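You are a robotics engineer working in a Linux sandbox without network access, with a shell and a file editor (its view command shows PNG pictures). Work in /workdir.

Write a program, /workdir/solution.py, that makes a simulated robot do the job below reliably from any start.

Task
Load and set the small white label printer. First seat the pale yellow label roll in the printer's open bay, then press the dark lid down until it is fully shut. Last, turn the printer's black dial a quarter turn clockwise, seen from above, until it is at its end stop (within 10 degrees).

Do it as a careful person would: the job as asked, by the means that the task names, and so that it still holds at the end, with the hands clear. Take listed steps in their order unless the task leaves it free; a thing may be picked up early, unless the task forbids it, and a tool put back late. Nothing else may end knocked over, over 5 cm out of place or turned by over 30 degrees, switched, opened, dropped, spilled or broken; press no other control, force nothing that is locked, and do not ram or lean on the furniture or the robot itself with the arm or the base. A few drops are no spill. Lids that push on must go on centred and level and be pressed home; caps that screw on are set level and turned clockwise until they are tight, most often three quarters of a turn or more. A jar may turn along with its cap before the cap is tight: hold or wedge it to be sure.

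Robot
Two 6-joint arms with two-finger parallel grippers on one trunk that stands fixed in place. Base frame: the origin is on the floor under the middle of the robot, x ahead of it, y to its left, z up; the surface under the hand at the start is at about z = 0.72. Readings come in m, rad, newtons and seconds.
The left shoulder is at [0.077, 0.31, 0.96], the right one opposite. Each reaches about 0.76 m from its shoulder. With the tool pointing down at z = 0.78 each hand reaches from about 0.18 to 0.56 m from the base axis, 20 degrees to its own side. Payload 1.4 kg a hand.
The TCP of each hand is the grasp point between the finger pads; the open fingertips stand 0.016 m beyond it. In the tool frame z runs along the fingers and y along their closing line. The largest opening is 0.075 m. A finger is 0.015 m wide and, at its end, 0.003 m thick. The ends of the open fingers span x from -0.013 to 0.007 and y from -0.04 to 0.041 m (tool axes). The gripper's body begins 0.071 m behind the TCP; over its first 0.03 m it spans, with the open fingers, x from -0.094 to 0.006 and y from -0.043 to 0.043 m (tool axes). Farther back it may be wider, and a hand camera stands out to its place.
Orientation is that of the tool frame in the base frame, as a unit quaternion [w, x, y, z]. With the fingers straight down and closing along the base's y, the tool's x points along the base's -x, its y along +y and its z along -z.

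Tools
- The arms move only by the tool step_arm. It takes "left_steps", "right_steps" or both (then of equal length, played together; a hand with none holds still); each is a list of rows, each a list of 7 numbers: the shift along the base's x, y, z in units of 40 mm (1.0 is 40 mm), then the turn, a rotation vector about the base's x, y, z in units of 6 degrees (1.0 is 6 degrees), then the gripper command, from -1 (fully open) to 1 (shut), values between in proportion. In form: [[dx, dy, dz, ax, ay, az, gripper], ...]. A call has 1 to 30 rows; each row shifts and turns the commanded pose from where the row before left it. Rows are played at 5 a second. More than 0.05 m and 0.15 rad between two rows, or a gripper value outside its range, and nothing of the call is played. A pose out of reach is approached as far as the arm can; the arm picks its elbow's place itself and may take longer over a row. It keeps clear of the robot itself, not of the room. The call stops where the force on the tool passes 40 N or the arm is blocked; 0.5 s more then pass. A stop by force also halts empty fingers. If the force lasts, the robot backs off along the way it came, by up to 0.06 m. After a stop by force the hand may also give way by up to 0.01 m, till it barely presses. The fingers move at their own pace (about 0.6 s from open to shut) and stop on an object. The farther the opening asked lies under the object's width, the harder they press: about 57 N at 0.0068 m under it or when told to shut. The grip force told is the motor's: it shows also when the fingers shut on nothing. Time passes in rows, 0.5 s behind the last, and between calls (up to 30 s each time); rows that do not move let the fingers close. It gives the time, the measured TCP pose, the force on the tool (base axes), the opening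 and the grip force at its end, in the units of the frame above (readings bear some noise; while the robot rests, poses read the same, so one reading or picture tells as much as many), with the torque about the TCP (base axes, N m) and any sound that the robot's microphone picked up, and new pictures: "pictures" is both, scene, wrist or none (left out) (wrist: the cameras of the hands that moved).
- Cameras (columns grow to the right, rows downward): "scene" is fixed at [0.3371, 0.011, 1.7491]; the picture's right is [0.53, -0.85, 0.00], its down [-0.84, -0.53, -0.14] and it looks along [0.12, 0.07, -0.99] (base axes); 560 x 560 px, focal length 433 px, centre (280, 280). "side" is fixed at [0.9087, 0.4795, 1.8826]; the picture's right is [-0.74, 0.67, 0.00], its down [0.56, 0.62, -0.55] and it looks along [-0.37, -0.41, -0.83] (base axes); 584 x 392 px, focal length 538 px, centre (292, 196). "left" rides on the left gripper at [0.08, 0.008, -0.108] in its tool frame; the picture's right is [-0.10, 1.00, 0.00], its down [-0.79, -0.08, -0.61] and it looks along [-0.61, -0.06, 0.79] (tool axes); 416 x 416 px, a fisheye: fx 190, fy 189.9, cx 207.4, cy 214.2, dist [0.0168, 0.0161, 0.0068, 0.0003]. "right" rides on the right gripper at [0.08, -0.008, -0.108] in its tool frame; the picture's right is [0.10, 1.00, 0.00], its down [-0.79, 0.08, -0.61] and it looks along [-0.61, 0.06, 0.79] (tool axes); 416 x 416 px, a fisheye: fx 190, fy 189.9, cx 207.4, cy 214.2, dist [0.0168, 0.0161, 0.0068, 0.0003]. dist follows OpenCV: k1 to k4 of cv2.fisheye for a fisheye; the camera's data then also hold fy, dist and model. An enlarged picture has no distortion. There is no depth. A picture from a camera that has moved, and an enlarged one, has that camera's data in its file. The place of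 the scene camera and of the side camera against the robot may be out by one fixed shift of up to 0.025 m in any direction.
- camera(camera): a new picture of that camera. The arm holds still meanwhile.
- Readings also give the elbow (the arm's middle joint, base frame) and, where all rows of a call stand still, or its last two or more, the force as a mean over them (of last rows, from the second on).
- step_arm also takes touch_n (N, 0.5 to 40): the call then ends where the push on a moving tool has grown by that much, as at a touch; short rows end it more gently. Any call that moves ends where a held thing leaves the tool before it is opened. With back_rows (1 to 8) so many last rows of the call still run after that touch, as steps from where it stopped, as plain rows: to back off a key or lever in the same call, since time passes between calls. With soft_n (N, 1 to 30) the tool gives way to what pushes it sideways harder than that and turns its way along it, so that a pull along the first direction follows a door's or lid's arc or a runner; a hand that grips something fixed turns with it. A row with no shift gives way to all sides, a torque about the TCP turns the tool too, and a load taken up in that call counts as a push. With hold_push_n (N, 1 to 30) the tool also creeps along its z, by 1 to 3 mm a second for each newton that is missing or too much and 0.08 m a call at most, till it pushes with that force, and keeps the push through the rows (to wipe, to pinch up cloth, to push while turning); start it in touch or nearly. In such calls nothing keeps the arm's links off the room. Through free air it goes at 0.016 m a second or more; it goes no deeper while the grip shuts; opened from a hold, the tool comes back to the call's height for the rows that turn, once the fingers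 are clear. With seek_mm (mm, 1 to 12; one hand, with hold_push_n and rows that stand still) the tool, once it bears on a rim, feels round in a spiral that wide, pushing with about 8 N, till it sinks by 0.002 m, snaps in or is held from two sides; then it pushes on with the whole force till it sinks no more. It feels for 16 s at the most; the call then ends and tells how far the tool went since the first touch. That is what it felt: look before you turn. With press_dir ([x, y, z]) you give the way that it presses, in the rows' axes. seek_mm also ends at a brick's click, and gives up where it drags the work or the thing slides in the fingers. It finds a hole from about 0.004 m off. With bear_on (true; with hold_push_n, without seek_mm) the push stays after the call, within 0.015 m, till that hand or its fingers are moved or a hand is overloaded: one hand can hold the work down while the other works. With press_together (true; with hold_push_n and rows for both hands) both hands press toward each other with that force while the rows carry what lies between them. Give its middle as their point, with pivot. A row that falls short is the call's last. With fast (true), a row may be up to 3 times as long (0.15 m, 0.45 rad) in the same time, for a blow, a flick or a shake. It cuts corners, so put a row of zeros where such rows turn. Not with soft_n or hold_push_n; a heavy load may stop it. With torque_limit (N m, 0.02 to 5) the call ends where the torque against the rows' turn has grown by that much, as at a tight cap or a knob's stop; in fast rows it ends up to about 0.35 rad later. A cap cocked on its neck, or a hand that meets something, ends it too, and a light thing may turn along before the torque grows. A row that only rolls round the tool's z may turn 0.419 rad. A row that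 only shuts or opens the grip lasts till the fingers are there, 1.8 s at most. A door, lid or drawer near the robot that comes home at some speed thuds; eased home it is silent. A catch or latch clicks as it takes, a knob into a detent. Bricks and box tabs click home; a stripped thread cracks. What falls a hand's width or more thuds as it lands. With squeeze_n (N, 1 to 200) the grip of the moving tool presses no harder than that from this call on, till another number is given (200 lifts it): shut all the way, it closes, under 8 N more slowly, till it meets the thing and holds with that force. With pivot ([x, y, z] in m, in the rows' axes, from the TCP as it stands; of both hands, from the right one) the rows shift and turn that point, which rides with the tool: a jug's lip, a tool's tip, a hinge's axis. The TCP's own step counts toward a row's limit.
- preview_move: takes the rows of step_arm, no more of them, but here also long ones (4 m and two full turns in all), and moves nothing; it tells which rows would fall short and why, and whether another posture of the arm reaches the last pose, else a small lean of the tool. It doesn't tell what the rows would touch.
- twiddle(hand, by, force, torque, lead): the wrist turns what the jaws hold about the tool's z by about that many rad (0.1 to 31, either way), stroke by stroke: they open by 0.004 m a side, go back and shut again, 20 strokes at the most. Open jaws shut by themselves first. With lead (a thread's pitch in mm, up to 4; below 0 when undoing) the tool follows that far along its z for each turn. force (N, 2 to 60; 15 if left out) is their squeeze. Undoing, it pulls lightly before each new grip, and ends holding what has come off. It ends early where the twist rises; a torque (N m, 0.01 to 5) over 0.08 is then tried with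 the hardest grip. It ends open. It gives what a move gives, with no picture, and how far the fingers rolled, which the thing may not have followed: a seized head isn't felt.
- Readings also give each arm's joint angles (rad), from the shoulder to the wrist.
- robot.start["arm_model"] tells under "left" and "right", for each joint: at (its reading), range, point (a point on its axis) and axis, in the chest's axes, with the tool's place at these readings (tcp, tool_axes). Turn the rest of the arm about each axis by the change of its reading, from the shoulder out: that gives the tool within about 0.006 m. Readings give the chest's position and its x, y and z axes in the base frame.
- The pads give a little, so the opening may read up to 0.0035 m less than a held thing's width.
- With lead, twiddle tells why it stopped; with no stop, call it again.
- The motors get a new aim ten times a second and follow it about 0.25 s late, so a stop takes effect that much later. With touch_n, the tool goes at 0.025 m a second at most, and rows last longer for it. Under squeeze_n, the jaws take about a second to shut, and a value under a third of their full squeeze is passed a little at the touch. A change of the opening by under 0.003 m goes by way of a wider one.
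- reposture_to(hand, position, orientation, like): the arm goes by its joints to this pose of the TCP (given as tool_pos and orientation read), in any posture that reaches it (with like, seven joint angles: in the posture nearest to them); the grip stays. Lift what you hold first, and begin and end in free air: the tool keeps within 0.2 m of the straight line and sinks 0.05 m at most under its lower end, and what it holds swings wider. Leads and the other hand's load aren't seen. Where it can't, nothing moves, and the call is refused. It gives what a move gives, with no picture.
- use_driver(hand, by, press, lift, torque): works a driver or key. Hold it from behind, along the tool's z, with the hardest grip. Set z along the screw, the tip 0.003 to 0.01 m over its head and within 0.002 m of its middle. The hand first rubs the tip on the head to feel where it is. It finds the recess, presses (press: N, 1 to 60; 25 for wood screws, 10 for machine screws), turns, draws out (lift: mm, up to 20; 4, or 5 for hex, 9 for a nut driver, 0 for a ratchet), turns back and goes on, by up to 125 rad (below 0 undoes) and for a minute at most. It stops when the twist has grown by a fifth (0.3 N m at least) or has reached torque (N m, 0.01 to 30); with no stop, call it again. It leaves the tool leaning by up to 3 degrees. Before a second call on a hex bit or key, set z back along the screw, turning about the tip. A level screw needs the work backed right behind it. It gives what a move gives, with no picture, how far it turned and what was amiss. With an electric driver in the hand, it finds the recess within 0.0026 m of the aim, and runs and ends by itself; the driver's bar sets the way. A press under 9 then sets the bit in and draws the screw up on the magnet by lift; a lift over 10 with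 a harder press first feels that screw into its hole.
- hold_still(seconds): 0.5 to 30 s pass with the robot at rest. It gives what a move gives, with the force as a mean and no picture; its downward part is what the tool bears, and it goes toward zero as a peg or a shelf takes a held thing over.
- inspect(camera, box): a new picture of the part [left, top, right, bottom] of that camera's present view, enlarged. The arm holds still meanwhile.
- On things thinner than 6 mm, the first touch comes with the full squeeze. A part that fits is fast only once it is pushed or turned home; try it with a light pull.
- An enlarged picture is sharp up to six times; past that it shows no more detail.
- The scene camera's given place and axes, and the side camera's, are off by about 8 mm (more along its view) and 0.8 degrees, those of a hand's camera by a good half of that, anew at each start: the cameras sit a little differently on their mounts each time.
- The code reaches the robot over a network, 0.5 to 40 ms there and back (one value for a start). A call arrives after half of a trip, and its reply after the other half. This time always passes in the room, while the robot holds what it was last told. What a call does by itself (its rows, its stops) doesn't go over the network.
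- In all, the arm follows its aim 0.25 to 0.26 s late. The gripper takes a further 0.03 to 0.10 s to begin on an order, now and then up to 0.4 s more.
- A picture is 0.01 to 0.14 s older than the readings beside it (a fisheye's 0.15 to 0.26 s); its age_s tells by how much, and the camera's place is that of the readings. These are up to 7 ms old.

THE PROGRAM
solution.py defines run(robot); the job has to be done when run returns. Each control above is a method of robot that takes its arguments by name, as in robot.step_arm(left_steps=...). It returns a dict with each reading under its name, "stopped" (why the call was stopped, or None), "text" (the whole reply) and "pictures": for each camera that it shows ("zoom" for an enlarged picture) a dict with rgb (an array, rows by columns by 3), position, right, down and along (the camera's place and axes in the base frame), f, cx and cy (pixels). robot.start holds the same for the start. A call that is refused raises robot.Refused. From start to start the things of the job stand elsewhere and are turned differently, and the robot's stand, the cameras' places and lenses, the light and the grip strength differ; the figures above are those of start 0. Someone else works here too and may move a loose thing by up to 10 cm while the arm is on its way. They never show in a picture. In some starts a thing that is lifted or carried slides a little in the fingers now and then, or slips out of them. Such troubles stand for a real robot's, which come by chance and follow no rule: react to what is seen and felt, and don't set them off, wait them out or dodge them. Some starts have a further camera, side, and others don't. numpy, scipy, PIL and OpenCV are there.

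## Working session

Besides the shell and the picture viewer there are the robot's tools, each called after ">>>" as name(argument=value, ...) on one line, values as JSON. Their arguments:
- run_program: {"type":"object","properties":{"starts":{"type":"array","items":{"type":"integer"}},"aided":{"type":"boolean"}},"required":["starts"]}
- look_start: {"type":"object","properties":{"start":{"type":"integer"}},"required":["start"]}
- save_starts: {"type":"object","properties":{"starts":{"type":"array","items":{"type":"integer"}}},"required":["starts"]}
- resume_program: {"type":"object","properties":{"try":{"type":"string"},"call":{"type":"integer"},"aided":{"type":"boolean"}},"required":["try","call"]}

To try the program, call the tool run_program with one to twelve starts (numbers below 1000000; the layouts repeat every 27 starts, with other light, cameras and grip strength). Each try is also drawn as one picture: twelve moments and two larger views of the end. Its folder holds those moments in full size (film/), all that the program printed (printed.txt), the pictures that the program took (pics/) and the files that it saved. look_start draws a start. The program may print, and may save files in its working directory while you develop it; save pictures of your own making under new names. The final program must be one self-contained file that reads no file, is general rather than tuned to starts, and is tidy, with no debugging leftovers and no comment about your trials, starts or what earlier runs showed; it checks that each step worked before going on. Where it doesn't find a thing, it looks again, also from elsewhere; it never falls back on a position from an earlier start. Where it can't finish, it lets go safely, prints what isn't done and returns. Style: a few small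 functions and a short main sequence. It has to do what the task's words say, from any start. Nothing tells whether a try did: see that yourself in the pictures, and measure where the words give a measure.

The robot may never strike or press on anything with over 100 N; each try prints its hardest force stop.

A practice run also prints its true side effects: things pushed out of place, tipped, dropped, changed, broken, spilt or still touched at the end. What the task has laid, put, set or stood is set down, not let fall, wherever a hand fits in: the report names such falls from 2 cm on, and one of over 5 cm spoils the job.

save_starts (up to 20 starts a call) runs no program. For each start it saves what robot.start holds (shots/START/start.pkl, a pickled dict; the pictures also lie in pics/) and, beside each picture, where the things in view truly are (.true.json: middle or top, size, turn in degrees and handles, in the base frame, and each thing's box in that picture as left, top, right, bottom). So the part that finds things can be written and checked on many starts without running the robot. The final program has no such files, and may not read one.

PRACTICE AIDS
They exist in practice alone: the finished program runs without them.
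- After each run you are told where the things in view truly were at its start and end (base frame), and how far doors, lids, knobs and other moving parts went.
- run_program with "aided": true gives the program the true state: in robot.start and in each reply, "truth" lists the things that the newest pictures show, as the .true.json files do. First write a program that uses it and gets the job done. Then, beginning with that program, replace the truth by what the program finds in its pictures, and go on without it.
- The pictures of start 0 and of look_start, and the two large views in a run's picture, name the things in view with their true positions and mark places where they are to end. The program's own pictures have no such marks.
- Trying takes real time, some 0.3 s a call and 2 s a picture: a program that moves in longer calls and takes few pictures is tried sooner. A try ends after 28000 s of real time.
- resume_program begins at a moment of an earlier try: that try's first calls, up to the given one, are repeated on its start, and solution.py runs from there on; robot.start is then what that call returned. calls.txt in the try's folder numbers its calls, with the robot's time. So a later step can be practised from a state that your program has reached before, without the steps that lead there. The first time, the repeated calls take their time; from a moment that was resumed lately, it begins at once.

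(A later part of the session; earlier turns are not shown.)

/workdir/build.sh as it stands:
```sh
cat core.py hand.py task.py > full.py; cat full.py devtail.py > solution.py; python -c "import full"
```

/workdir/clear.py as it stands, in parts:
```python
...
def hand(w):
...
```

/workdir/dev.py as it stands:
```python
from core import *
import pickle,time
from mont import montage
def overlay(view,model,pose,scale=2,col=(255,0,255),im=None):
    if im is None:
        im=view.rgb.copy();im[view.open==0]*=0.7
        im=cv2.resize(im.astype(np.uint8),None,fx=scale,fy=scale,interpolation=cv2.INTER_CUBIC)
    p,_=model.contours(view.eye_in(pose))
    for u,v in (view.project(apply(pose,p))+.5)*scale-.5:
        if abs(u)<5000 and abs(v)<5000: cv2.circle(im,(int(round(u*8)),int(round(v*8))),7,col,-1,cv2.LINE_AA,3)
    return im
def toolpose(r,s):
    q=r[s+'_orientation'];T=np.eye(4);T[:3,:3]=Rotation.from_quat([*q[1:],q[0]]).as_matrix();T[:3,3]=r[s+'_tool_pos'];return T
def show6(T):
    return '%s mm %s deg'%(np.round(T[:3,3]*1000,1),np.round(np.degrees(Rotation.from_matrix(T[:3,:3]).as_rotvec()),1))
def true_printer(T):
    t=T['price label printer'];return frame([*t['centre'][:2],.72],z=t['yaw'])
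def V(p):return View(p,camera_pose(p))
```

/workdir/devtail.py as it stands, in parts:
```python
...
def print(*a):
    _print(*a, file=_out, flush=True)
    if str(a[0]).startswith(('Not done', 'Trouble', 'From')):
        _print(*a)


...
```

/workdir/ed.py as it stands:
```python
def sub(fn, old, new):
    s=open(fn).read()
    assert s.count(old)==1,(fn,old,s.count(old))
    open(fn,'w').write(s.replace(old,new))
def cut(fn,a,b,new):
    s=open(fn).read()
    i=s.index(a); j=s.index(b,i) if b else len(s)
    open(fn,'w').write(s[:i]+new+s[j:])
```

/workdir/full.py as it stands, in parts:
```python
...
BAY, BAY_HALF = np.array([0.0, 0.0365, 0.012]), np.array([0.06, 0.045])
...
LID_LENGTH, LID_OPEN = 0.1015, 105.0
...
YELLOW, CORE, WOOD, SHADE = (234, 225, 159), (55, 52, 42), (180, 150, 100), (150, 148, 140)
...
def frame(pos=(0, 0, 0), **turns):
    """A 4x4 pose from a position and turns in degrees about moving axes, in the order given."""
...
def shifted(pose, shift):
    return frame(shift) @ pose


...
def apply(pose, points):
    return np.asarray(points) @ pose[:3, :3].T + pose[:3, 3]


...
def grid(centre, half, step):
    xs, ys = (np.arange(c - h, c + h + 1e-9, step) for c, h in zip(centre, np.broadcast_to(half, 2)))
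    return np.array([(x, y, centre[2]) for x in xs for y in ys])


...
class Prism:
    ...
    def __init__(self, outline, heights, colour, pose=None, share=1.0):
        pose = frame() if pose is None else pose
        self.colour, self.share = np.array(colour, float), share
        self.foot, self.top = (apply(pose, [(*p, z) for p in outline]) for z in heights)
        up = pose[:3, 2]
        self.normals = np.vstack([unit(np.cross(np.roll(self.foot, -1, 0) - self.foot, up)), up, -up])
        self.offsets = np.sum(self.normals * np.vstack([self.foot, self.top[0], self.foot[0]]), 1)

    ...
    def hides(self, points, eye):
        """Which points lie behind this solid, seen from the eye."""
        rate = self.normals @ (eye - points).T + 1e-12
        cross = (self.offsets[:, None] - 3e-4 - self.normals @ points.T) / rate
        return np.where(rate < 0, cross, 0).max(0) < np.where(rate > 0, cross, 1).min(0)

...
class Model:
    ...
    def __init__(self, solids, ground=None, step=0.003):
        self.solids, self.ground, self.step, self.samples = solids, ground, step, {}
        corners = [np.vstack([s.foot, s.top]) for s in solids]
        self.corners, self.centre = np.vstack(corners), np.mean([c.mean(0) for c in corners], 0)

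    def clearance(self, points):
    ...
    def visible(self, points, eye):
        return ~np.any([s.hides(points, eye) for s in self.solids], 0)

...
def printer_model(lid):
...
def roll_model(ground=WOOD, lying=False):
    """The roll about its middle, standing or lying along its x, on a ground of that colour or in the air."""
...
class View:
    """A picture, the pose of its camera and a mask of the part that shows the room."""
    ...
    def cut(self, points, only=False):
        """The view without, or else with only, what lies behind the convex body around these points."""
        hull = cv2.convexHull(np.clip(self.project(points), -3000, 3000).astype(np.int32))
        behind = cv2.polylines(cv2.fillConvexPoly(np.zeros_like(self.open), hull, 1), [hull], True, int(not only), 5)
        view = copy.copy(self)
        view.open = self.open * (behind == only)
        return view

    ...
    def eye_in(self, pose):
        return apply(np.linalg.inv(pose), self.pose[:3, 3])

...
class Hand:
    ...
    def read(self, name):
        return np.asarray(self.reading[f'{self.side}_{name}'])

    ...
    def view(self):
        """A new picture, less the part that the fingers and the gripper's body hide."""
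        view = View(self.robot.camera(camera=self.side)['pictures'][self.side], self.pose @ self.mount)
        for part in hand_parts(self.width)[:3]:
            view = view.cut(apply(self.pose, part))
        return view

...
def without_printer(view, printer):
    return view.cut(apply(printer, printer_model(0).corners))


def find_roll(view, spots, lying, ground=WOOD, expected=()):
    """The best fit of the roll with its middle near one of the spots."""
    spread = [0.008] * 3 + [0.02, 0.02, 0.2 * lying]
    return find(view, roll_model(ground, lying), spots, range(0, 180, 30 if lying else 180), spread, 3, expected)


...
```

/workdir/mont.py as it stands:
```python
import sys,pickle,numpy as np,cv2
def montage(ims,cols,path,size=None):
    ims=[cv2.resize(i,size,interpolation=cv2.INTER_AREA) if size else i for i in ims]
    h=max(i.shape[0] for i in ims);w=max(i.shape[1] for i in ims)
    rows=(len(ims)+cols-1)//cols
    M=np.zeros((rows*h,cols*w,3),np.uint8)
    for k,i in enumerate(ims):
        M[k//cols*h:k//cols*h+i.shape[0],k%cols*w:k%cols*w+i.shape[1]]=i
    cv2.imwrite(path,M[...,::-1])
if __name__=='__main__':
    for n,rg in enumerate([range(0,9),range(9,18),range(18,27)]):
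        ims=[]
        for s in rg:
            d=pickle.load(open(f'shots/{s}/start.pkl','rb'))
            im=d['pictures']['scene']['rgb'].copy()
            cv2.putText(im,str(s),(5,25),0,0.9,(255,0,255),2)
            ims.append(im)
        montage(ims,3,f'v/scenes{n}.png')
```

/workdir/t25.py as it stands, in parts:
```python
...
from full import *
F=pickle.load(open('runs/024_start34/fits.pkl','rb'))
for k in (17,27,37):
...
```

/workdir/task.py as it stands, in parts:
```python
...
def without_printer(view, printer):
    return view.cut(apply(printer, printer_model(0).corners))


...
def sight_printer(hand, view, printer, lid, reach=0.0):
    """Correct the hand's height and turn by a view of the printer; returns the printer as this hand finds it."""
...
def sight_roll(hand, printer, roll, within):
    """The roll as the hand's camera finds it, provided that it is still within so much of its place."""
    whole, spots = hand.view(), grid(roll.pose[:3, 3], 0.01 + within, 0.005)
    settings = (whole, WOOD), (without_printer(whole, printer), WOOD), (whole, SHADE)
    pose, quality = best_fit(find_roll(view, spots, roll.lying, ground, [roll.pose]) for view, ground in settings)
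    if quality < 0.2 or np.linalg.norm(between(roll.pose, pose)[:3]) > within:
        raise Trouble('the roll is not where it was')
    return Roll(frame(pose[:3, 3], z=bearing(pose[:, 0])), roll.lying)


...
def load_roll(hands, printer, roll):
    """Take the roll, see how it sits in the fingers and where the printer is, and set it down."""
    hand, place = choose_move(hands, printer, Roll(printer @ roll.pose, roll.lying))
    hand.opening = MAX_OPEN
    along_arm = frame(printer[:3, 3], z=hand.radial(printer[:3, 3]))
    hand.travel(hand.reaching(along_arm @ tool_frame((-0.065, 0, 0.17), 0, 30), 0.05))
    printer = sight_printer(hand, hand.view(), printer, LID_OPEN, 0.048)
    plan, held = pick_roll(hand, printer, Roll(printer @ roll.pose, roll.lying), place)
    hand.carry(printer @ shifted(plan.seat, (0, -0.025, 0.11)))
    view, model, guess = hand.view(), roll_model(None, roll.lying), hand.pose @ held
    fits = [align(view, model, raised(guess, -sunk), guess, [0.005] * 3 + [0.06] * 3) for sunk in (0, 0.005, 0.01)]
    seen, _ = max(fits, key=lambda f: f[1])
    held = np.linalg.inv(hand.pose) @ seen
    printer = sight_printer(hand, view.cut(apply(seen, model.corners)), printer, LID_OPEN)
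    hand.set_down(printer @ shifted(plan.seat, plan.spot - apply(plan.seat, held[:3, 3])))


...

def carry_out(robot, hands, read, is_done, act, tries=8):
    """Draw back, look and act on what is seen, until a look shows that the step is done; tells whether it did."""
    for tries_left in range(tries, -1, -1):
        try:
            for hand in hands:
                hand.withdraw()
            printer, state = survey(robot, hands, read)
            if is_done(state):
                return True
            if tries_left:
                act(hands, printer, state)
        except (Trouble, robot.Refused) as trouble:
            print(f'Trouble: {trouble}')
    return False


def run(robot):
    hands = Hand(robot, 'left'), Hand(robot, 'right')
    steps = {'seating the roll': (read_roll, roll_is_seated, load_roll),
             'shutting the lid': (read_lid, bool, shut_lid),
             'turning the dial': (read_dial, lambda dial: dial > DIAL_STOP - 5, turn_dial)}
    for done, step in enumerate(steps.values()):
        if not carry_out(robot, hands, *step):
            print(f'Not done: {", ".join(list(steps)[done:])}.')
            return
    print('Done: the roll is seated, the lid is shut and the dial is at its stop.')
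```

```bash
cd /workdir && export OMP_NUM_THREADS=1 OPENBLAS_NUM_THREADS=1 && cat t26.py; cat t24.py; python t24.py 021 022 026 | cut -c1-220
```

```text
import json
from dev import overlay
from full import *
from PIL import Image
from mont import montage
def pic(fn):
    d=json.load(open(fn[:-4]+'.json'));d['rgb']=np.array(Image.open(fn).convert('RGB'));return d
P=frame((0.546,-0.0505,0.72),z=-135); R=frame((0.575,0.072,0.7425))
ims=[]
for n in ('011','014','028','041','054','067'):
    p=pic(f'runs/025_start1012/pics/{n}_left.png'); v=View(p,camera_pose(p))
    seen,q=find(v,printer_model(105),grid(P[:3,3],0.024,0.008),[-135],[0.015]*3+[0.05]*3,3)
    v=View(p,P@np.linalg.inv(seen)@camera_pose(p))
    out=[]
    for name,w in (('plain',v),('masked',v.cut(apply(P,printer_model(0).corners)))):
        pose,qq=find_roll(w,grid(R[:3,3],0.03,0.005),False,expected=[R])
        _,e=align(w,roll_model(),pose,pose,[0.008]*3+[0.02,0.02,0])
        out.append('%s q %.2f edges %.2f like %.2f off %s'%(name,qq,e,likeness_at(w,roll_model(),pose),np.round((pose-R)[:3,3]*1000,1)))
        if n in('014','028'): ims.append(overlay(w,roll_model(),pose))
    print(n,'printer q %.2f'%q,*out,sep=' | ')
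montage(ims,2,'v/m.png',(600,600))
import sys,glob,re,numpy as np
rows={}
for f in sorted(sum([glob.glob(f'runs/{p}*/log.txt') for p in sys.argv[1:]],[])):
    L=open(f).read().split('\n')
    out=[]
    hp=[];hr=[];sp=[];sr=[];held=[];dq=[];lid=[];F=[]
    for i,l in enumerate(L):
        m=re.match(r'\s+find#\d+ (\w+) q (-?[\d.]+).* f (\d+)',l)
        if m:
            k,q,fl=m.group(1),float(m.group(2)),int(m.group(3))
            if fl<260: (hp if k=='printer' else hr).append(q)
            else: (sp if k=='printer' else sr).append(q)
        m=re.match(r'\s+dials (.*)',l)
        if m: dq.append(max(q for _,q in eval(m.group(1))))
        m=re.search(r'LID ([\d.]+) ([\d.]+)',l)
        if m: lid.append((float(m.group(1)),float(m.group(2))))
        m=re.search(r' F \[(.*?)\]',l)
        if m: F.append(np.linalg.norm([float(x) for x in m.group(1).split()]))
    dial=[l.split()[-1] for l in L if l.startswith('SURVEY read_dial')]
    print(f.split('/')[1],'handP',min(hp),'handR',sorted(hr)[:3],'sceneP',min(q for q in sp if q>0.42),max([q for q in sp if q<0.42]+[0]),'sceneR',min([q for q in sr if q>0.36]+[9]),max([q for q in sr if q<=0.36]+[0]),'dial',dq,dial,'lid',lid[0],lid[-1],'F %.0f'%max(F))
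021_start17 handP 0.55 handR [0.53, 0.63, 0.68] sceneP 0.68 0.19 sceneR 0.73 0.01 dial [0.67, 0.6] ['-31.5', '57.6'] lid (1.04, 2.63) (0.55, 1.12) F 9
021_start18 handP 0.56 handR [0.55, 0.62, 0.68] sceneP 0.71 0.35 sceneR 0.72 0.01 dial [0.6, 0.64] ['-29.8', '58.6'] lid (1.03, 2.33) (0.51, 1.08) F 9
021_start19 handP 0.6 handR [0.61, 0.72, 0.76] sceneP 0.67 0.17 sceneR 0.76 0.02 dial [0.68, 0.64] ['-28.5', '57.8'] lid (1.04, 2.85) (0.55, 1.1) F 12
021_start2 handP 0.4 handR [0.26, 0.29, 0.6] sceneP 0.7 0.32 sceneR 0.71 0.0 dial [0.67, 0.56] ['-29.2', '56.7'] lid (1.06, 2.65) (0.56, 1.08) F 12
021_start20 handP 0.56 handR [0.5, 0.56, 0.62] sceneP 0.67 0.27 sceneR 0.68 0.02 dial [0.55, 0.52] ['-29.8', '57.9'] lid (1.03, 2.44) (0.55, 1.06) F 13
021_start21 handP 0.51 handR [0.5, 0.57, 0.64] sceneP 0.74 0.2 sceneR 0.73 0.0 dial [0.69, 0.61] ['-32.0', '55.2'] lid (1.05, 2.47) (0.55, 1.11) F 11
021_start3 handP 0.59 handR [0.55, 0.63, 0.63] sceneP 0.71 0.17 sceneR 0.71 -0.0 dial [0.68, 0.58] ['-29.1', '55.1'] lid (1.05, 2.69) (0.59, 1.1) F 9
021_start36 handP 0.61 handR [0.63, 0.71, 0.72] sceneP 0.76 0.19 sceneR 0.71 0.04 dial [0.46, 0.55] ['-30.5', '56.8'] lid (1.04, 2.28) (0.55, 1.12) F 12
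022_start23 handP 0.61 handR [0.25, 0.6, 0.63] sceneP 0.72 0.36 sceneR 0.73 0.01 dial [0.7, 0.68] ['-29.5', '59.4'] lid (1.04, 2.65) (0.55, 1.11) F 10
022_start24 handP 0.54 handR [0.55, 0.62, 0.66] sceneP 0.78 0.2 sceneR 0.7 0.02 dial [0.5, 0.53] ['-28.9', '58.4'] lid (1.05, 2.36) (0.55, 1.07) F 10
022_start25 handP 0.54 handR [0.62, 0.65, 0.68] sceneP 0.72 0.23 sceneR 0.73 0.04 dial [0.61, 0.52] ['-30.8', '56.6'] lid (1.05, 2.36) (0.55, 1.13) F 10
022_start26 handP 0.55 handR [0.59, 0.63, 0.67] sceneP 0.77 0.19 sceneR 0.68 0.0 dial [0.53, 0.63] ['-28.5', '59.8'] lid (1.04, 2.2) (0.56, 1.13) F 11
022_start27 handP 0.42 handR [0.59, 0.6, 0.66] sceneP 0.67 0.21 sceneR 0.75 0.03 dial [0.7, 0.62] ['-29.7', '55.8'] lid (1.03, 2.83) (0.54, 1.12) F 10
022_start28 handP 0.59 handR [0.55, 0.67, 0.72] sceneP 0.64 0.11 sceneR 0.69 0.0 dial [0.52, 0.64] ['-29.9', '57.4'] lid (1.02, 2.59) (0.56, 1.06) F 9
022_start32 handP 0.59 handR [0.48, 0.65, 0.67] sceneP 0.71 0.38 sceneR 0.71 0.01 dial [0.6, 0.67] ['-29.6', '59.7'] lid (1.03, 2.2) (0.55, 1.1) F 16
022_start33 handP 0.55 handR [0.61, 0.69, 0.73] sceneP 0.68 0.3 sceneR 0.72 0.0 dial [0.71, 0.62] ['-30.8', '55.6'] lid (1.03, 2.64) (0.57, 1.08) F 10
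022_start34 handP 0.55 handR [0.57, 0.59, 0.68] sceneP 0.71 0.22 sceneR 0.77 -0.0 dial [0.69, 0.7] ['-28.2', '60.8'] lid (1.04, 2.63) (0.55, 1.11) F 10
022_start37 handP 0.54 handR [0.5, 0.52, 0.54] sceneP 0.72 0.21 sceneR 0.72 0.0 dial [0.59, 0.65] ['-28.4', '59.5'] lid (1.04, 2.18) (0.54, 1.11) F 11
026_start1012 handP 0.2 handR [0.03, 0.03, 0.03] sceneP 0.7 0 sceneR 0.72 0.02 dial [] [] lid (1.03, 2.12) (1.03, 2.12) F 14
026_start40 handP 0.56 handR [0.08, 0.22, 0.25] sceneP 0.71 0.21 sceneR 0.71 0.02 dial [0.68, 0.57] ['-30.3', '58.8'] lid (1.04, 2.74) (0.55, 1.08) F 10
```

```bash
cd /workdir && export OMP_NUM_THREADS=1 OPENBLAS_NUM_THREADS=1 && cat > t28.py <<'E'
import pickle,sys,re
from full import *
from dev import overlay
from mont import montage
def union(view,printer,solids):
    for s in solids: view=view.cut(apply(printer,np.vstack([s.foot,s.top])))
    return view
run='runs/026_start1012'
F=pickle.load(open(run+'/fits.pkl','rb'))
L=open(run+'/log.txt').read().split('\n')
P=None;ims=[];last=None
for l in L:
    m=re.match(r'\s+sighted \[(.*?)\]',l)
    if m: P=frame([float(x) for x in m.group(1).split()],z=-134.5)
    m=re.match(r'\s+find#(\d+) roll.* f 190',l)
    if not m: continue
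    k=int(m.group(1));f=F[k]
    if last is not None and np.array_equal(last,f['camera']['rgb']): continue
    last=f['camera']['rgb']
    if k>85: break
    v=View(f['camera'],f['cam']);v.open=np.unpackbits(f['open'])[:v.open.size].reshape(v.open.shape)
    R=frame((*f['pose'][:2,3],0.7425))
    R=shifted(R,(0.002,-0.002,0))
    eye=v.eye_in(P)
    rp=apply(np.linalg.inv(P)@R,roll_model().corners)
    model=printer_model(LID_OPEN)
    front=[s for s in model.solids if s.hides(rp,eye).any()]
    out=[]
    for name,w in (('hull',without_printer(v,P)),('union',union(v,P,model.solids)),('front',union(v,P,front))):
        pose,q=find_roll(w,grid(R[:3,3],0.03,0.005),False,WOOD,[R])
        out.append('%s q %.2f %s'%(name,q,np.round(pose[:3,3],4)))
        if k in (11,68,71) and name!='hull': ims.append(overlay(w,roll_model(),pose))
    print(k,'hidden %.2f'%(1-model.visible(rp,eye).mean()),*out,sep=' | ')
montage(ims,2,'v/m.png',(600,600))
E
python t28.py
```

```text
5 | hidden 0.02 | hull q 0.55 [0.5768 0.0709 0.7426] | union q 0.54 [0.5782 0.071  0.7412] | front q 0.54 [0.5782 0.071  0.7412]
8 | hidden 0.05 | hull q 0.46 [0.5786 0.0712 0.7416] | union q 0.44 [0.5784 0.0711 0.7418] | front q 0.44 [0.5784 0.0711 0.7418]
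11 | hidden 0.23 | hull q 0.44 [0.5762 0.0691 0.7442] | union q 0.42 [0.5761 0.069  0.7442] | front q 0.42 [0.5761 0.069  0.7442]
23 | hidden 0.03 | hull q 0.58 [0.578  0.0652 0.7417] | union q 0.56 [0.578  0.0652 0.7418] | front q 0.56 [0.578  0.0652 0.7418]
25 | hidden 0.23 | hull q 0.55 [0.5766 0.0637 0.7425] | union q 0.56 [0.577  0.064  0.7421] | front q 0.56 [0.577  0.064  0.7421]
28 | hidden 0.33 | hull q 0.44 [0.5759 0.0656 0.7443] | union q 0.45 [0.5761 0.0657 0.7442] | front q 0.45 [0.5761 0.0657 0.7442]
36 | hidden 0.00 | hull q 0.59 [0.5912 0.059  0.7423] | union q 0.57 [0.5913 0.0589 0.7421] | front q 0.45 [0.5935 0.0594 0.7391]
38 | hidden 0.03 | hull q 0.61 [0.5912 0.0584 0.7438] | union q 0.58 [0.592  0.0587 0.7433] | front q 0.58 [0.592  0.0587 0.7433]
40 | hidden 0.18 | hull q 0.56 [0.5916 0.0566 0.7436] | union q 0.51 [0.592  0.0567 0.7434] | front q 0.51 [0.592  0.0567 0.7434]
52 | hidden 0.00 | hull q 0.64 [0.593  0.0584 0.7424] | union q 0.60 [0.593  0.0583 0.7425] | front q 0.46 [0.5928 0.0583 0.7427]
54 | hidden 0.03 | hull q 0.64 [0.5928 0.0584 0.7446] | union q 0.56 [0.5928 0.0584 0.7445] | front q 0.56 [0.5928 0.0584 0.7445]
56 | hidden 0.23 | hull q 0.50 [0.5915 0.0555 0.7443] | union q 0.47 [0.5919 0.0556 0.7442] | front q 0.47 [0.5919 0.0556 0.7442]
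68 | hidden 0.23 | hull q 0.33 [0.5916 0.0653 0.7407] | union q 0.64 [0.5909 0.0646 0.7416] | front q 0.59 [0.5909 0.0646 0.7416]
71 | hidden 0.50 | hull q 0.01 [0.5821 0.0844 0.7409] | union q 0.46 [0.5899 0.0636 0.7448] | front q 0.43 [0.5899 0.0636 0.7448]
79 | hidden 0.21 | hull q 0.33 [0.592  0.0652 0.7419] | union q 0.62 [0.5919 0.0642 0.7426] | front q 0.57 [0.5924 0.0648 0.7419]
82 | hidden 0.50 | hull q 0.04 [0.5958 0.074  0.7407] | union q 0.42 [0.5903 0.0644 0.7458] | front q 0.41 [0.5903 0.0644 0.7458]
```

View /workdir/v/m.png

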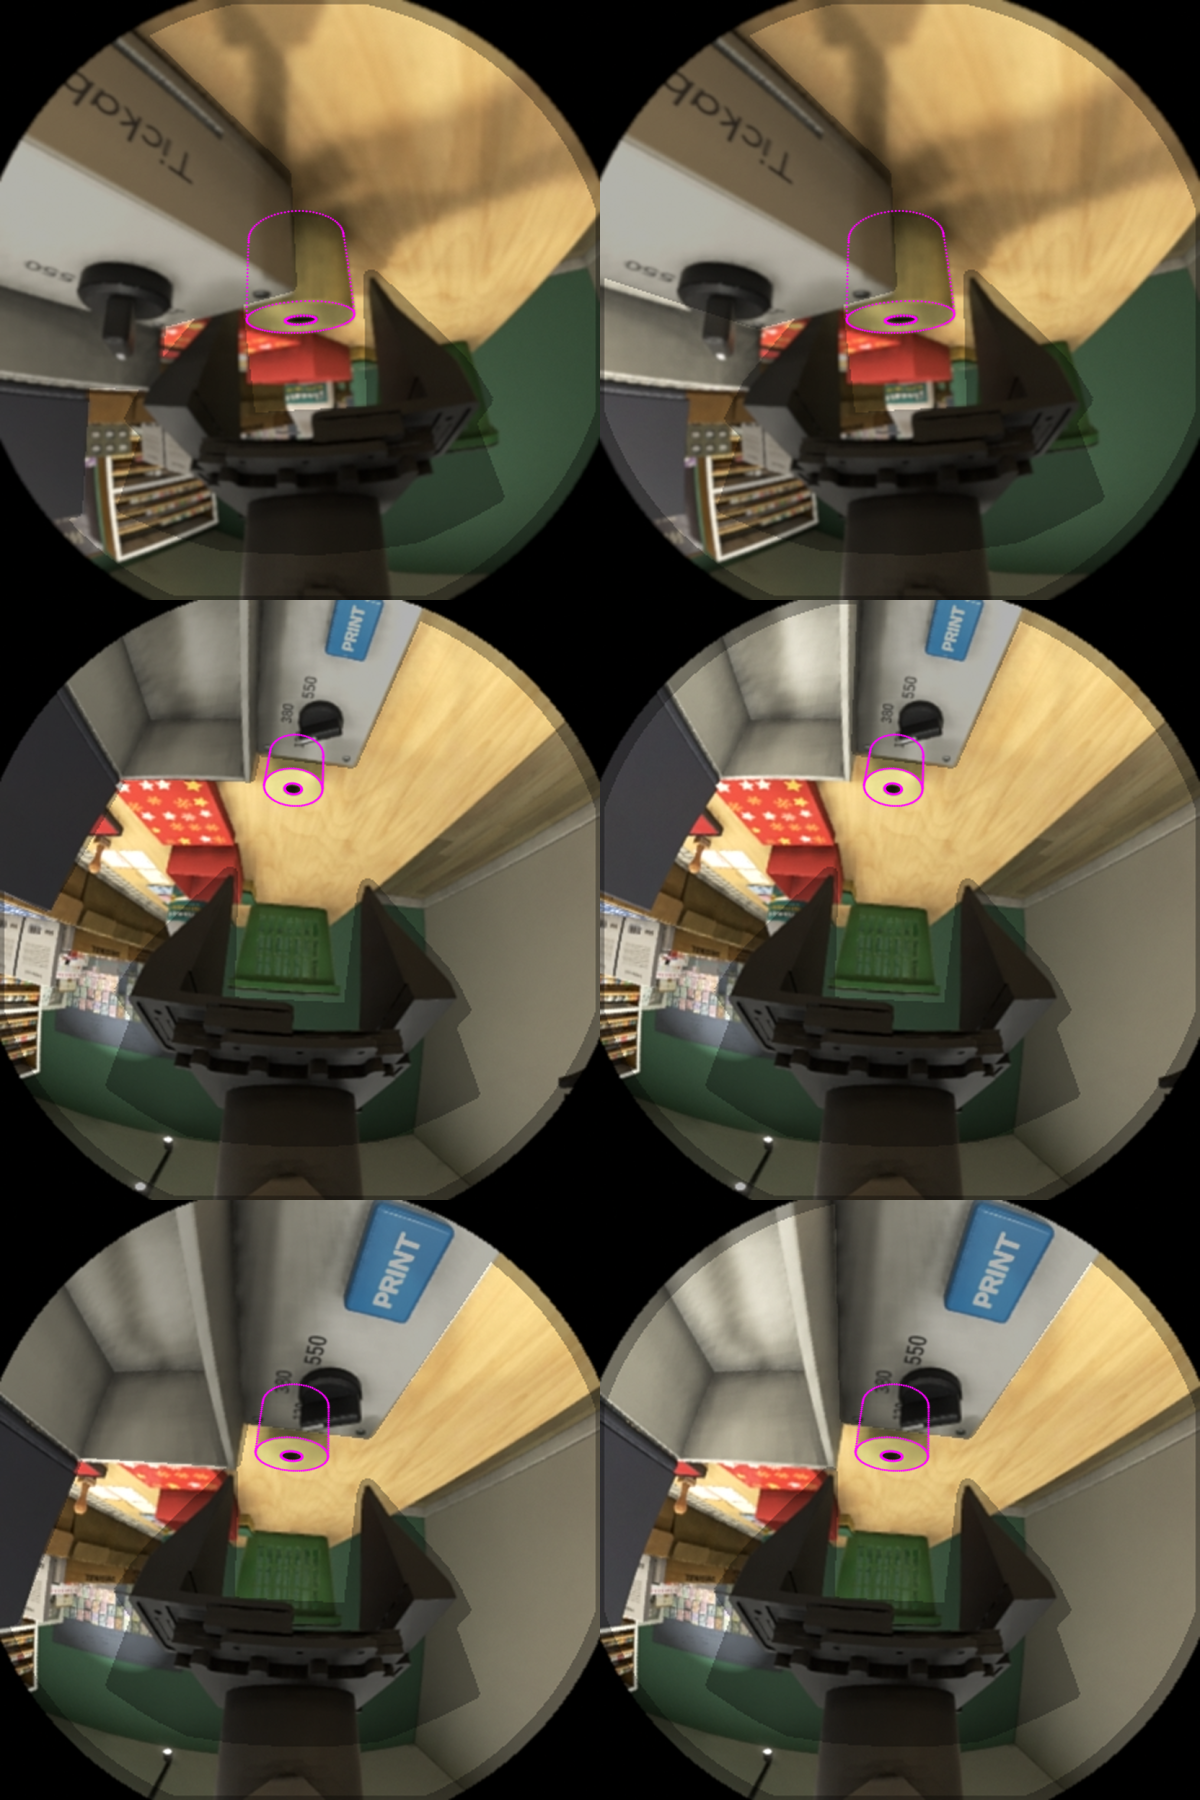

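```bash
cd /workdir && export OMP_NUM_THREADS=1 OPENBLAS_NUM_THREADS=1 && python - <<'E'
from ed import *
sub('task.py','''    return view.cut(apply(printer, printer_model(0).corners))
''','''    for solid in printer_model(LID_OPEN).solids:
        view = view.cut(apply(printer, solid.corners))
    return view
''')
sub('core.py','''        up = pose[:3, 2]
''','''        self.corners, up = np.vstack([self.foot, self.top]), pose[:3, 2]
''')
sub('core.py','''        corners = [np.vstack([s.foot, s.top]) for s in solids]
        self.corners, self.centre = np.vstack(corners), np.mean([c.mean(0) for c in corners], 0)
''','''        self.corners = np.vstack([s.corners for s in solids])
        self.centre = np.mean([s.corners.mean(0) for s in solids], 0)
''')
sub('task.py','''    """The roll as the hand's camera finds it, provided that it is still within so much of its place."""
    whole, spots = hand.view(), grid(roll.pose[:3, 3], 0.01 + within, 0.005)
''','''    """The roll as the hand's camera finds it within so much of its place; as last seen if the printer hides it."""
    whole, spots = hand.view(), grid(roll.pose[:3, 3], 0.01 + within, 0.005)
    outline = apply(np.linalg.inv(printer) @ roll.pose, roll_model(None, roll.lying).corners)
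    if printer_model(LID_OPEN).visible(outline, whole.eye_in(printer)).mean() < 0.4:
        return roll
''')
sub('task.py','''    printer = sight_printer(hand, view.cut(apply(seen, model.corners)), printer, LID_OPEN)
''','''    if place is BAY:
        printer = sight_printer(hand, view.cut(apply(seen, model.corners)), printer, LID_OPEN)
''')
sub('task.py','act, tries=8):','act, tries):')
sub('task.py','''(read_roll, roll_is_seated, load_roll),''','''(read_roll, roll_is_seated, load_roll, 12),''')
sub('task.py','''(read_lid, bool, shut_lid),''','''(read_lid, bool, shut_lid, 6),''')
sub('task.py','''DIAL_STOP - 5, turn_dial)}''','''DIAL_STOP - 5, turn_dial, 6)}''')
E
sh build.sh; awk 'length>120' full.py; cat t23.py | head -40
```

```text
import sys,glob,json,re,os,time
import full
from full import *
from PIL import Image
def pic(fn):
    d=json.load(open(fn[:-4]+'.json'));d['rgb']=np.array(Image.open(fn).convert('RGB'));return d
class Rb:
    def inspect(s,**k): return {'pictures':{'zoom':s.z}}
log=[]
_f=full.find
def f(*a):
    p,q=_f(*a);log.append(round(float(q),2));return p,q
full.find=f
for run in sys.argv[1:]:
    T=[(l.split()[1],eval(l[l.index('['):])) for l in open(f'runs/{run}/log.txt') if re.match(r'\s+TRUE (scene|side)',l)]
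    W=[f for f in sorted(glob.glob(f'runs/{run}/pics/*.png')) if re.search(r'_(scene|side)',f) and '000_' not in f]
    last=None
    for fn,(cam,tr) in zip(W,T):
        n=int(os.path.basename(fn)[:3]);z=f'runs/{run}/pics/{n+1:03d}_zoom.png'
        tr={t[0]:t[1:] for t in tr}
        if not os.path.exists(z) or (cam,tr)==last: continue
        last=(cam,tr)
        r=Rb();r.z=pic(z);w=pic(fn);log.clear()
        try:
            o=overview(r,View(w,camera_pose(w)),cam)
            lid=read_lid(o)
            if lid: res='dial %.1f'%read_dial(o)
            else:
                ro=read_roll(o);P=frame((*o.printer[:2,3],.72),z=bearing(o.printer[:,0]));res='%s %s seated %s'%(np.round(ro.pose[:3,3],3),ro.lying,roll_is_seated(ro))
            print(run,n,cam,'lid',lid,res,log,'| true',tr.get('l lid'),tr.get(' dial'),tr.get(' roll',[0])[0],flush=True)
        except Trouble as e: print(run,n,cam,'FAIL',e,log,tr,flush=True)
```

>>> run_program(starts=[1012,1001,1003], aided=true)

```text
start 1012: the program ran to its end; ended at 376 s after 118 calls; force stops 0; side effects: none; picture: runs/027_start1012/film.png
truly, at the start (base frame, m): label roll middle [0.575, 0.072, 0.742], turned -141.0 degrees; label roll bay top [0.571, -0.076, 0.732], turned -135.0 degrees; label roll lid middle [0.616, -0.121, 0.855], turned to 105.0 degrees (shut 0.0, open 105.0); price dial middle [0.525, 0.005, 0.777], turned to -30.0 degrees (shut -60.0, open 60.0); print key middle [0.479, -0.037, 0.777], slid to -0.0 (shut 0.0, open 0.002); parcel middle [0.453, -0.269, 0.755], turned -138.0 degrees; price label printer middle [0.546, -0.05, 0.759], turned -135.0 degrees; marker pen middle [0.323, -0.358, 0.729], turned -60.0 degrees; price label printer cord middle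 [0.61, -0.145, 0.751]; pen pot middle [0.405, -0.444, 0.769], turned -135.0 degrees; price label printer plug middle [0.629, -0.191, 0.741], turned -135.0 degrees
truly, at the end (base frame, m): label roll middle [0.571, -0.075, 0.754], turned -114.0 degrees; label roll lid middle [0.569, -0.073, 0.801], turned to -0.0 degrees (shut 0.0, open 105.0); price dial middle [0.525, 0.005, 0.777], turned to 60.0 degrees (shut -60.0, open 60.0); marker pen middle [0.323, -0.358, 0.729], turned -60.0 degrees; pen pot middle [0.405, -0.444, 0.769], turned -135.0 degrees; parcel middle [0.453, -0.269, 0.755], turned -138.0 degrees; empty tape core middle [0.545, -0.403, 0.73], turned -135.0 degrees; embossing lever middle [0.557, -0.542, 0.797], turned to -30.0 degrees (shut -30.0, open 0.0); till zero key middle [0.32, -0.716, 0.823], slid to -0.0 (shut 0.0, open 0.002); print key middle [0.479, -0.037, 0.777], slid to -0.0 (shut 0.0, open 0.002)
truly, parts that move: label roll lid turns from 0 (shut) to 105 (open) degrees: 105 at the start, -0 to 105 on the way, -0 at the end; price dial turns from -60 (shut) to 60 (open) degrees: -30 at the start, -30 to 60 on the way, 60 at the end; print key slides from 0 (shut) to 2 (open) mm: -0 at the start, -0 to -0 on the way, -0 at the end; embossing lever turns from -30 (shut) to 0 (open) degrees: -30 at the start, -30 to -30 on the way, -30 at the end; till zero key slides from 0 (shut) to 2 (open) mm: -0 at the start, -0 to -0 on the way, -0 at the end; sealer arm turns from -18 (shut) to 0 (open) degrees: -18 at the start, -18 to -18 on the way, -18 at the end
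Trouble: the roll is not where it was
Trouble: the roll slipped out of the fingers
Trouble: the roll slipped out of the fingers

start 1001: the program ran to its end; ended at 200 s after 64 calls; force stops 0; side effects: none; picture: runs/027_start1001/film.png
truly, at the start (base frame, m): label roll middle [0.705, 0.166, 0.742], turned -119.0 degrees; label roll bay top [0.607, -0.041, 0.732], turned -135.0 degrees; label roll lid middle [0.651, -0.085, 0.855], turned to 105.0 degrees (shut 0.0, open 105.0); price dial middle [0.561, 0.04, 0.777], turned to -30.0 degrees (shut -60.0, open 60.0); print key middle [0.514, -0.002, 0.777], slid to -0.0 (shut 0.0, open 0.002); parcel middle [0.488, -0.233, 0.755], turned -138.0 degrees; marker pen middle [0.359, -0.323, 0.729], turned -60.0 degrees; price label printer middle [0.581, -0.015, 0.759], turned -135.0 degrees; pen pot middle [0.44, -0.409, 0.769], turned -135.0 degrees
truly, at the end (base frame, m): label roll middle [0.606, -0.039, 0.754], turned -152.0 degrees; label roll lid middle [0.604, -0.038, 0.801], turned to -0.0 degrees (shut 0.0, open 105.0); price dial middle [0.561, 0.04, 0.777], turned to 59.3 degrees (shut -60.0, open 60.0); marker pen middle [0.359, -0.323, 0.729], turned -60.0 degrees; pen pot middle [0.44, -0.409, 0.769], turned -135.0 degrees; parcel middle [0.488, -0.233, 0.755], turned -138.0 degrees; till zero key middle [0.355, -0.68, 0.823], slid to -0.0 (shut 0.0, open 0.002); empty tape core middle [0.58, -0.368, 0.73], turned -135.0 degrees; till one key middle [0.377, -0.702, 0.823], slid to -0.0 (shut 0.0, open 0.002); embossing lever middle [0.592, -0.507, 0.797], turned to -30.0 degrees (shut -30.0, open 0.0); till cash key middle [0.313, -0.723, 0.823], slid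 to -0.0 (shut 0.0, open 0.002); till two key middle [0.356, -0.723, 0.823], slid to -0.0 (shut 0.0, open 0.002)
truly, parts that move: label roll lid turns from 0 (shut) to 105 (open) degrees: 105 at the start, -0 to 105 on the way, -0 at the end; price dial turns from -60 (shut) to 60 (open) degrees: -30 at the start, -30 to 60 on the way, 59.3 at the end; print key slides from 0 (shut) to 2 (open) mm: -0 at the start, -0 to -0 on the way, -0 at the end; till zero key slides from 0 (shut) to 2 (open) mm: -0 at the start, -0 to -0 on the way, -0 at the end; till one key slides from 0 (shut) to 2 (open) mm: -0 at the start, -0 to -0 on the way, -0 at the end; till cash key slides from 0 (shut) to 2 (open) mm: -0 at the start, -0 to -0 on the way, -0 at the end; embossing lever turns from -30 (shut) to 0 (open) degrees: -30 at the start, -30 to -30 on the way, -30 at the end; sealer arm turns from -18 (shut) to 0 (open) degrees: -18 at the start, -18 to -18 on the way, -18 at the end

start 1003: the program ran to its end; ended at 299 s after 99 calls; force stops 0; side effects: none; picture: runs/027_start1003/film.png
truly, at the start (base frame, m): label roll middle [0.567, 0.134, 0.742], turned 117.0 degrees; label roll bay top [0.571, -0.147, 0.732], turned -135.0 degrees; label roll lid middle [0.616, -0.192, 0.855], turned to 105.0 degrees (shut 0.0, open 105.0); price dial middle [0.525, -0.066, 0.777], turned to -30.0 degrees (shut -60.0, open 60.0); print key middle [0.479, -0.108, 0.777], slid to -0.0 (shut 0.0, open 0.002); parcel middle [0.453, -0.339, 0.755], turned -138.0 degrees; price label printer middle [0.546, -0.121, 0.759], turned -135.0 degrees; marker pen middle [0.323, -0.429, 0.729], turned -60.0 degrees; price label printer cord middle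 [0.61, -0.215, 0.751]
truly, at the end (base frame, m): label roll middle [0.575, -0.144, 0.754], turned 28.0 degrees; label roll lid middle [0.569, -0.144, 0.801], turned to -0.0 degrees (shut 0.0, open 105.0); price dial middle [0.525, -0.065, 0.777], turned to 60.0 degrees (shut -60.0, open 60.0); marker pen middle [0.323, -0.429, 0.729], turned -60.0 degrees; parcel middle [0.453, -0.339, 0.755], turned -138.0 degrees; pen pot middle [0.404, -0.515, 0.769], turned -135.0 degrees; print key middle [0.479, -0.108, 0.777], slid to -0.0 (shut 0.0, open 0.002); empty tape core middle [0.544, -0.474, 0.73], turned -135.0 degrees; price label printer middle [0.546, -0.121, 0.759], turned -135.0 degrees
truly, parts that move: label roll lid turns from 0 (shut) to 105 (open) degrees: 105 at the start, -0 to 105 on the way, -0 at the end; price dial turns from -60 (shut) to 60 (open) degrees: -30 at the start, -30 to 60 on the way, 60 at the end; print key slides from 0 (shut) to 2 (open) mm: -0 at the start, -0 to -0 on the way, -0 at the end; spray bottle trigger turns from 0 (shut) to 20 (open) degrees: -0 at the start, -0 to -0 on the way, -0 at the end; sealer arm turns from -18 (shut) to 0 (open) degrees: -18 at the start, -18 to -18 on the way, -18 at the end
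Trouble: the roll is not where it was
Trouble: stopped in row 3 (left hand): the held thing left the tool; the commanded pose is now the measured one
```

```bash
cd /workdir && for s in 1012 1003; do echo == $s; grep -E 'TRUE|Trouble|roll q.*f 190|SURVEY' runs/027_start$s/log.txt | sed -E "s/, \('l lid.*//; s/ nh .*//" | cut -c1-150 | head -70; done
```

```text
== 1012
   TRUE scene [(' roll', [0.575, 0.072, 0.742], -141.0, 0)
SURVEY read_roll (array([-0.1058, -0.0659,  0.0225]), 134, False)
   TRUE left [(' roll', [0.575, 0.072, 0.742], -141.0, 0)
   TRUE left [(' roll', [0.575, 0.072, 0.742], -141.0, 0)
  find#5 roll q 0.36 [0.58   0.0723 0.739 ] yaw -0.0
  find#6 roll q 0.53 [0.5772 0.0713 0.7426] yaw -0.0
  find#7 roll q 0.26 [0.577  0.0714 0.7428] yaw 0.0
   TRUE left [(' roll', [0.575, 0.072, 0.742], -141.0, 0)
  find#8 roll q 0.22 [0.5788 0.0714 0.742 ] yaw -0.0
  find#9 roll q 0.49 [0.5817 0.0721 0.7399] yaw 0.0
  find#10 roll q 0.20 [0.5788 0.0714 0.742 ] yaw -0.0
   TRUE left [(' roll', [0.575, 0.072, 0.742], -141.0, 0)
  find#11 roll q 0.31 [0.5764 0.0685 0.745 ] yaw 0.0
  find#12 roll q 0.57 [0.5763 0.0684 0.745 ] yaw 0.0
  find#13 roll q 0.11 [0.5764 0.0685 0.745 ] yaw 0.0
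Trouble: the roll is not where it was
   TRUE scene [(' roll', [0.575, 0.072, 0.742], -141.0, 0)
SURVEY read_roll (array([-0.1058, -0.0659,  0.0225]), 134, False)
   TRUE left [(' roll', [0.575, 0.072, 0.742], -141.0, 0)
   TRUE left [(' roll', [0.575, 0.072, 0.742], -141.0, 0)
  find#19 roll q 0.37 [0.5789 0.0715 0.7397] yaw -0.0
  find#20 roll q 0.57 [0.5787 0.0714 0.7401] yaw -0.0
  find#21 roll q 0.27 [0.5781 0.071  0.7408] yaw 0.0
   TRUE left [(' roll', [0.575, 0.072, 0.742], -141.0, 0)
  find#22 roll q 0.25 [0.5778 0.07   0.742 ] yaw -0.0
  find#23 roll q 0.57 [0.5779 0.07   0.742 ] yaw -0.0
  find#24 roll q 0.20 [0.578  0.0701 0.7418] yaw -0.0
   TRUE left [(' roll', [0.575, 0.072, 0.742], -141.0, 0)
  find#25 roll q 0.18 [0.5762 0.0685 0.7449] yaw -0.0
  find#26 roll q 0.47 [0.5764 0.0686 0.7449] yaw -0.0
  find#27 roll q 0.13 [0.5762 0.0685 0.7449] yaw -0.0
Trouble: the roll slipped out of the fingers
   TRUE scene [(' roll', [0.592, 0.06, 0.742], -139.0, 0)
SURVEY read_roll (array([-0.1092, -0.0456,  0.0225]), 134, False)
   TRUE left [(' roll', [0.592, 0.06, 0.742], -139.0, 0)
   TRUE left [(' roll', [0.592, 0.06, 0.742], -139.0, 0)
  find#33 roll q 0.47 [0.5933 0.0605 0.7429] yaw 0.0
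  find#34 roll q 0.60 [0.5934 0.0605 0.7427] yaw 0.0
   TRUE left [(' roll', [0.592, 0.06, 0.742], -139.0, 0)
  find#35 roll q 0.33 [0.5944 0.06   0.744 ] yaw -0.0
  find#36 roll q 0.58 [0.5954 0.0602 0.743 ] yaw -0.0
  find#37 roll q 0.31 [0.5952 0.0602 0.7432] yaw -0.0
   TRUE left [(' roll', [0.592, 0.06, 0.742], -139.0, 0)
  find#38 roll q 0.41 [0.594  0.0555 0.7442] yaw -0.0
  find#39 roll q 0.40 [0.5939 0.0556 0.7443] yaw -0.0
  find#40 roll q 0.45 [0.594  0.0555 0.7442] yaw -0.0
Trouble: the roll slipped out of the fingers
   TRUE scene [(' roll', [0.612, 0.054, 0.742], -139.0, 0)
SURVEY read_roll (array([-0.1192, -0.0271,  0.0225]), 134, False)
   TRUE left [(' roll', [0.612, 0.054, 0.742], -139.0, 0)
   TRUE left [(' roll', [0.612, 0.054, 0.742], -139.0, 0)
  find#46 roll q 0.66 [0.615  0.0531 0.7435] yaw -0.0
   TRUE left [(' roll', [0.612, 0.054, 0.742], -139.0, 0)
  find#47 roll q 0.67 [0.6137 0.0495 0.7438] yaw -0.0
   TRUE left [(' roll', [0.612, 0.054, 0.742], -139.0, 0)
  find#48 roll q 0.67 [0.6143 0.0509 0.7435] yaw -0.0
   TRUE left [(' roll', [0.55, -0.055, 0.862], -115.0, 1)
   TRUE scene [(' roll', [0.571, -0.075, 0.754], -114.0, 0)
SURVEY read_roll (array([0.0024, 0.0343, 0.0345]), 134, False)
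   TRUE scene [(' roll', [0.571, -0.075, 0.754], -114.0, 0)
SURVEY read_lid 0.0
   TRUE right [(' roll', [0.571, -0.075, 0.754], -114.0, 0)
   TRUE scene [(' roll', [0.571, -0.075, 0.754], -114.0, 0)
SURVEY read_lid 1.0
   TRUE scene [(' roll', [0.571, -0.075, 0.754], -114.0, 0)
SURVEY read_dial -27.1
   TRUE left [(' roll', [0.571, -0.075, 0.754], -114.0, 0)
   TRUE left [(' roll', [0.571, -0.075, 0.754], -114.0, 0)
   TRUE scene [(' roll', [0.571, -0.075, 0.754], -114.0, 0)
SURVEY read_dial 60.0
== 1003
   TRUE scene [(' roll', [0.567, 0.134, 0.742], 117.0, 0)
SURVEY read_roll (array([-0.196 , -0.166 ,  0.0225]), 134, False)
   TRUE left [(' roll', [0.567, 0.134, 0.742], 117.0, 0)
   TRUE left [(' roll', [0.567, 0.134, 0.742], 117.0, 0)
  find#5 roll q 0.68 [0.5669 0.1305 0.7441] yaw 0.0
   TRUE left [(' roll', [0.522, 0.098, 0.742], 116.0, 0)
  find#6 roll q 0.68 [0.5654 0.1309 0.7439] yaw 0.0
   TRUE left [(' roll', [0.492, 0.075, 0.742], 115.0, 0)
  find#7 roll q 0.08 [0.5686 0.1236 0.7518] yaw 0.0
  find#8 roll q 0.08 [0.5686 0.1236 0.7518] yaw 0.0
  find#9 roll q 0.04 [0.5763 0.1503 0.7445] yaw 0.0
Trouble: the roll is not where it was
   TRUE scene [(' roll', [0.492, 0.075, 0.742], 115.0, 0)
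SURVEY read_roll (array([-0.1011, -0.1772,  0.0225]), 134, False)
   TRUE right [(' roll', [0.492, 0.075, 0.742], 115.0, 0)
   TRUE right [(' roll', [0.492, 0.075, 0.742], 115.0, 0)
  find#15 roll q 0.69 [0.4913 0.0797 0.7469] yaw 0.0
   TRUE right [(' roll', [0.492, 0.075, 0.742], 115.0, 0)
  find#16 roll q 0.65 [0.4927 0.0792 0.7467] yaw 0.0
   TRUE right [(' roll', [0.492, 0.075, 0.742], 115.0, 0)
  find#17 roll q 0.52 [0.4942 0.0801 0.7467] yaw 0.0
  find#18 roll q 0.52 [0.4942 0.0801 0.7467] yaw 0.0
  find#19 roll q 0.26 [0.4942 0.0801 0.7467] yaw 0.0
   TRUE right [(' roll', [0.546, -0.125, 0.862], 29.0, 0)
   TRUE scene [(' roll', [0.575, -0.144, 0.754], 28.0, 0)
SURVEY read_roll (array([-0.0041,  0.0359,  0.0345]), 134, False)
   TRUE scene [(' roll', [0.575, -0.144, 0.754], 28.0, 0)
SURVEY read_lid 0.0
   TRUE right [(' roll', [0.575, -0.144, 0.754], 28.0, 0)
   TRUE scene [(' roll', [0.575, -0.144, 0.754], 28.0, 0)
SURVEY read_lid 1.0
   TRUE scene [(' roll', [0.575, -0.144, 0.754], 28.0, 0)
SURVEY read_dial -29.1
   TRUE left [(' roll', [0.575, -0.144, 0.754], 28.0, 0)
   TRUE left [(' roll', [0.575, -0.144, 0.754], 28.0, 0)
   TRUE scene [(' roll', [0.575, -0.144, 0.754], 28.0, 0)
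SURVEY read_dial 52.9
   TRUE left [(' roll', [0.575, -0.144, 0.754], 28.0, 0)
   TRUE left [(' roll', [0.575, -0.144, 0.754], 28.0, 0)
Trouble: stopped in row 3 (left hand): the held thing left the tool; the commanded pose is now the measured one
   TRUE scene [(' roll', [0.575, -0.144, 0.754], 28.0, 0)
SURVEY read_dial 58.5
```

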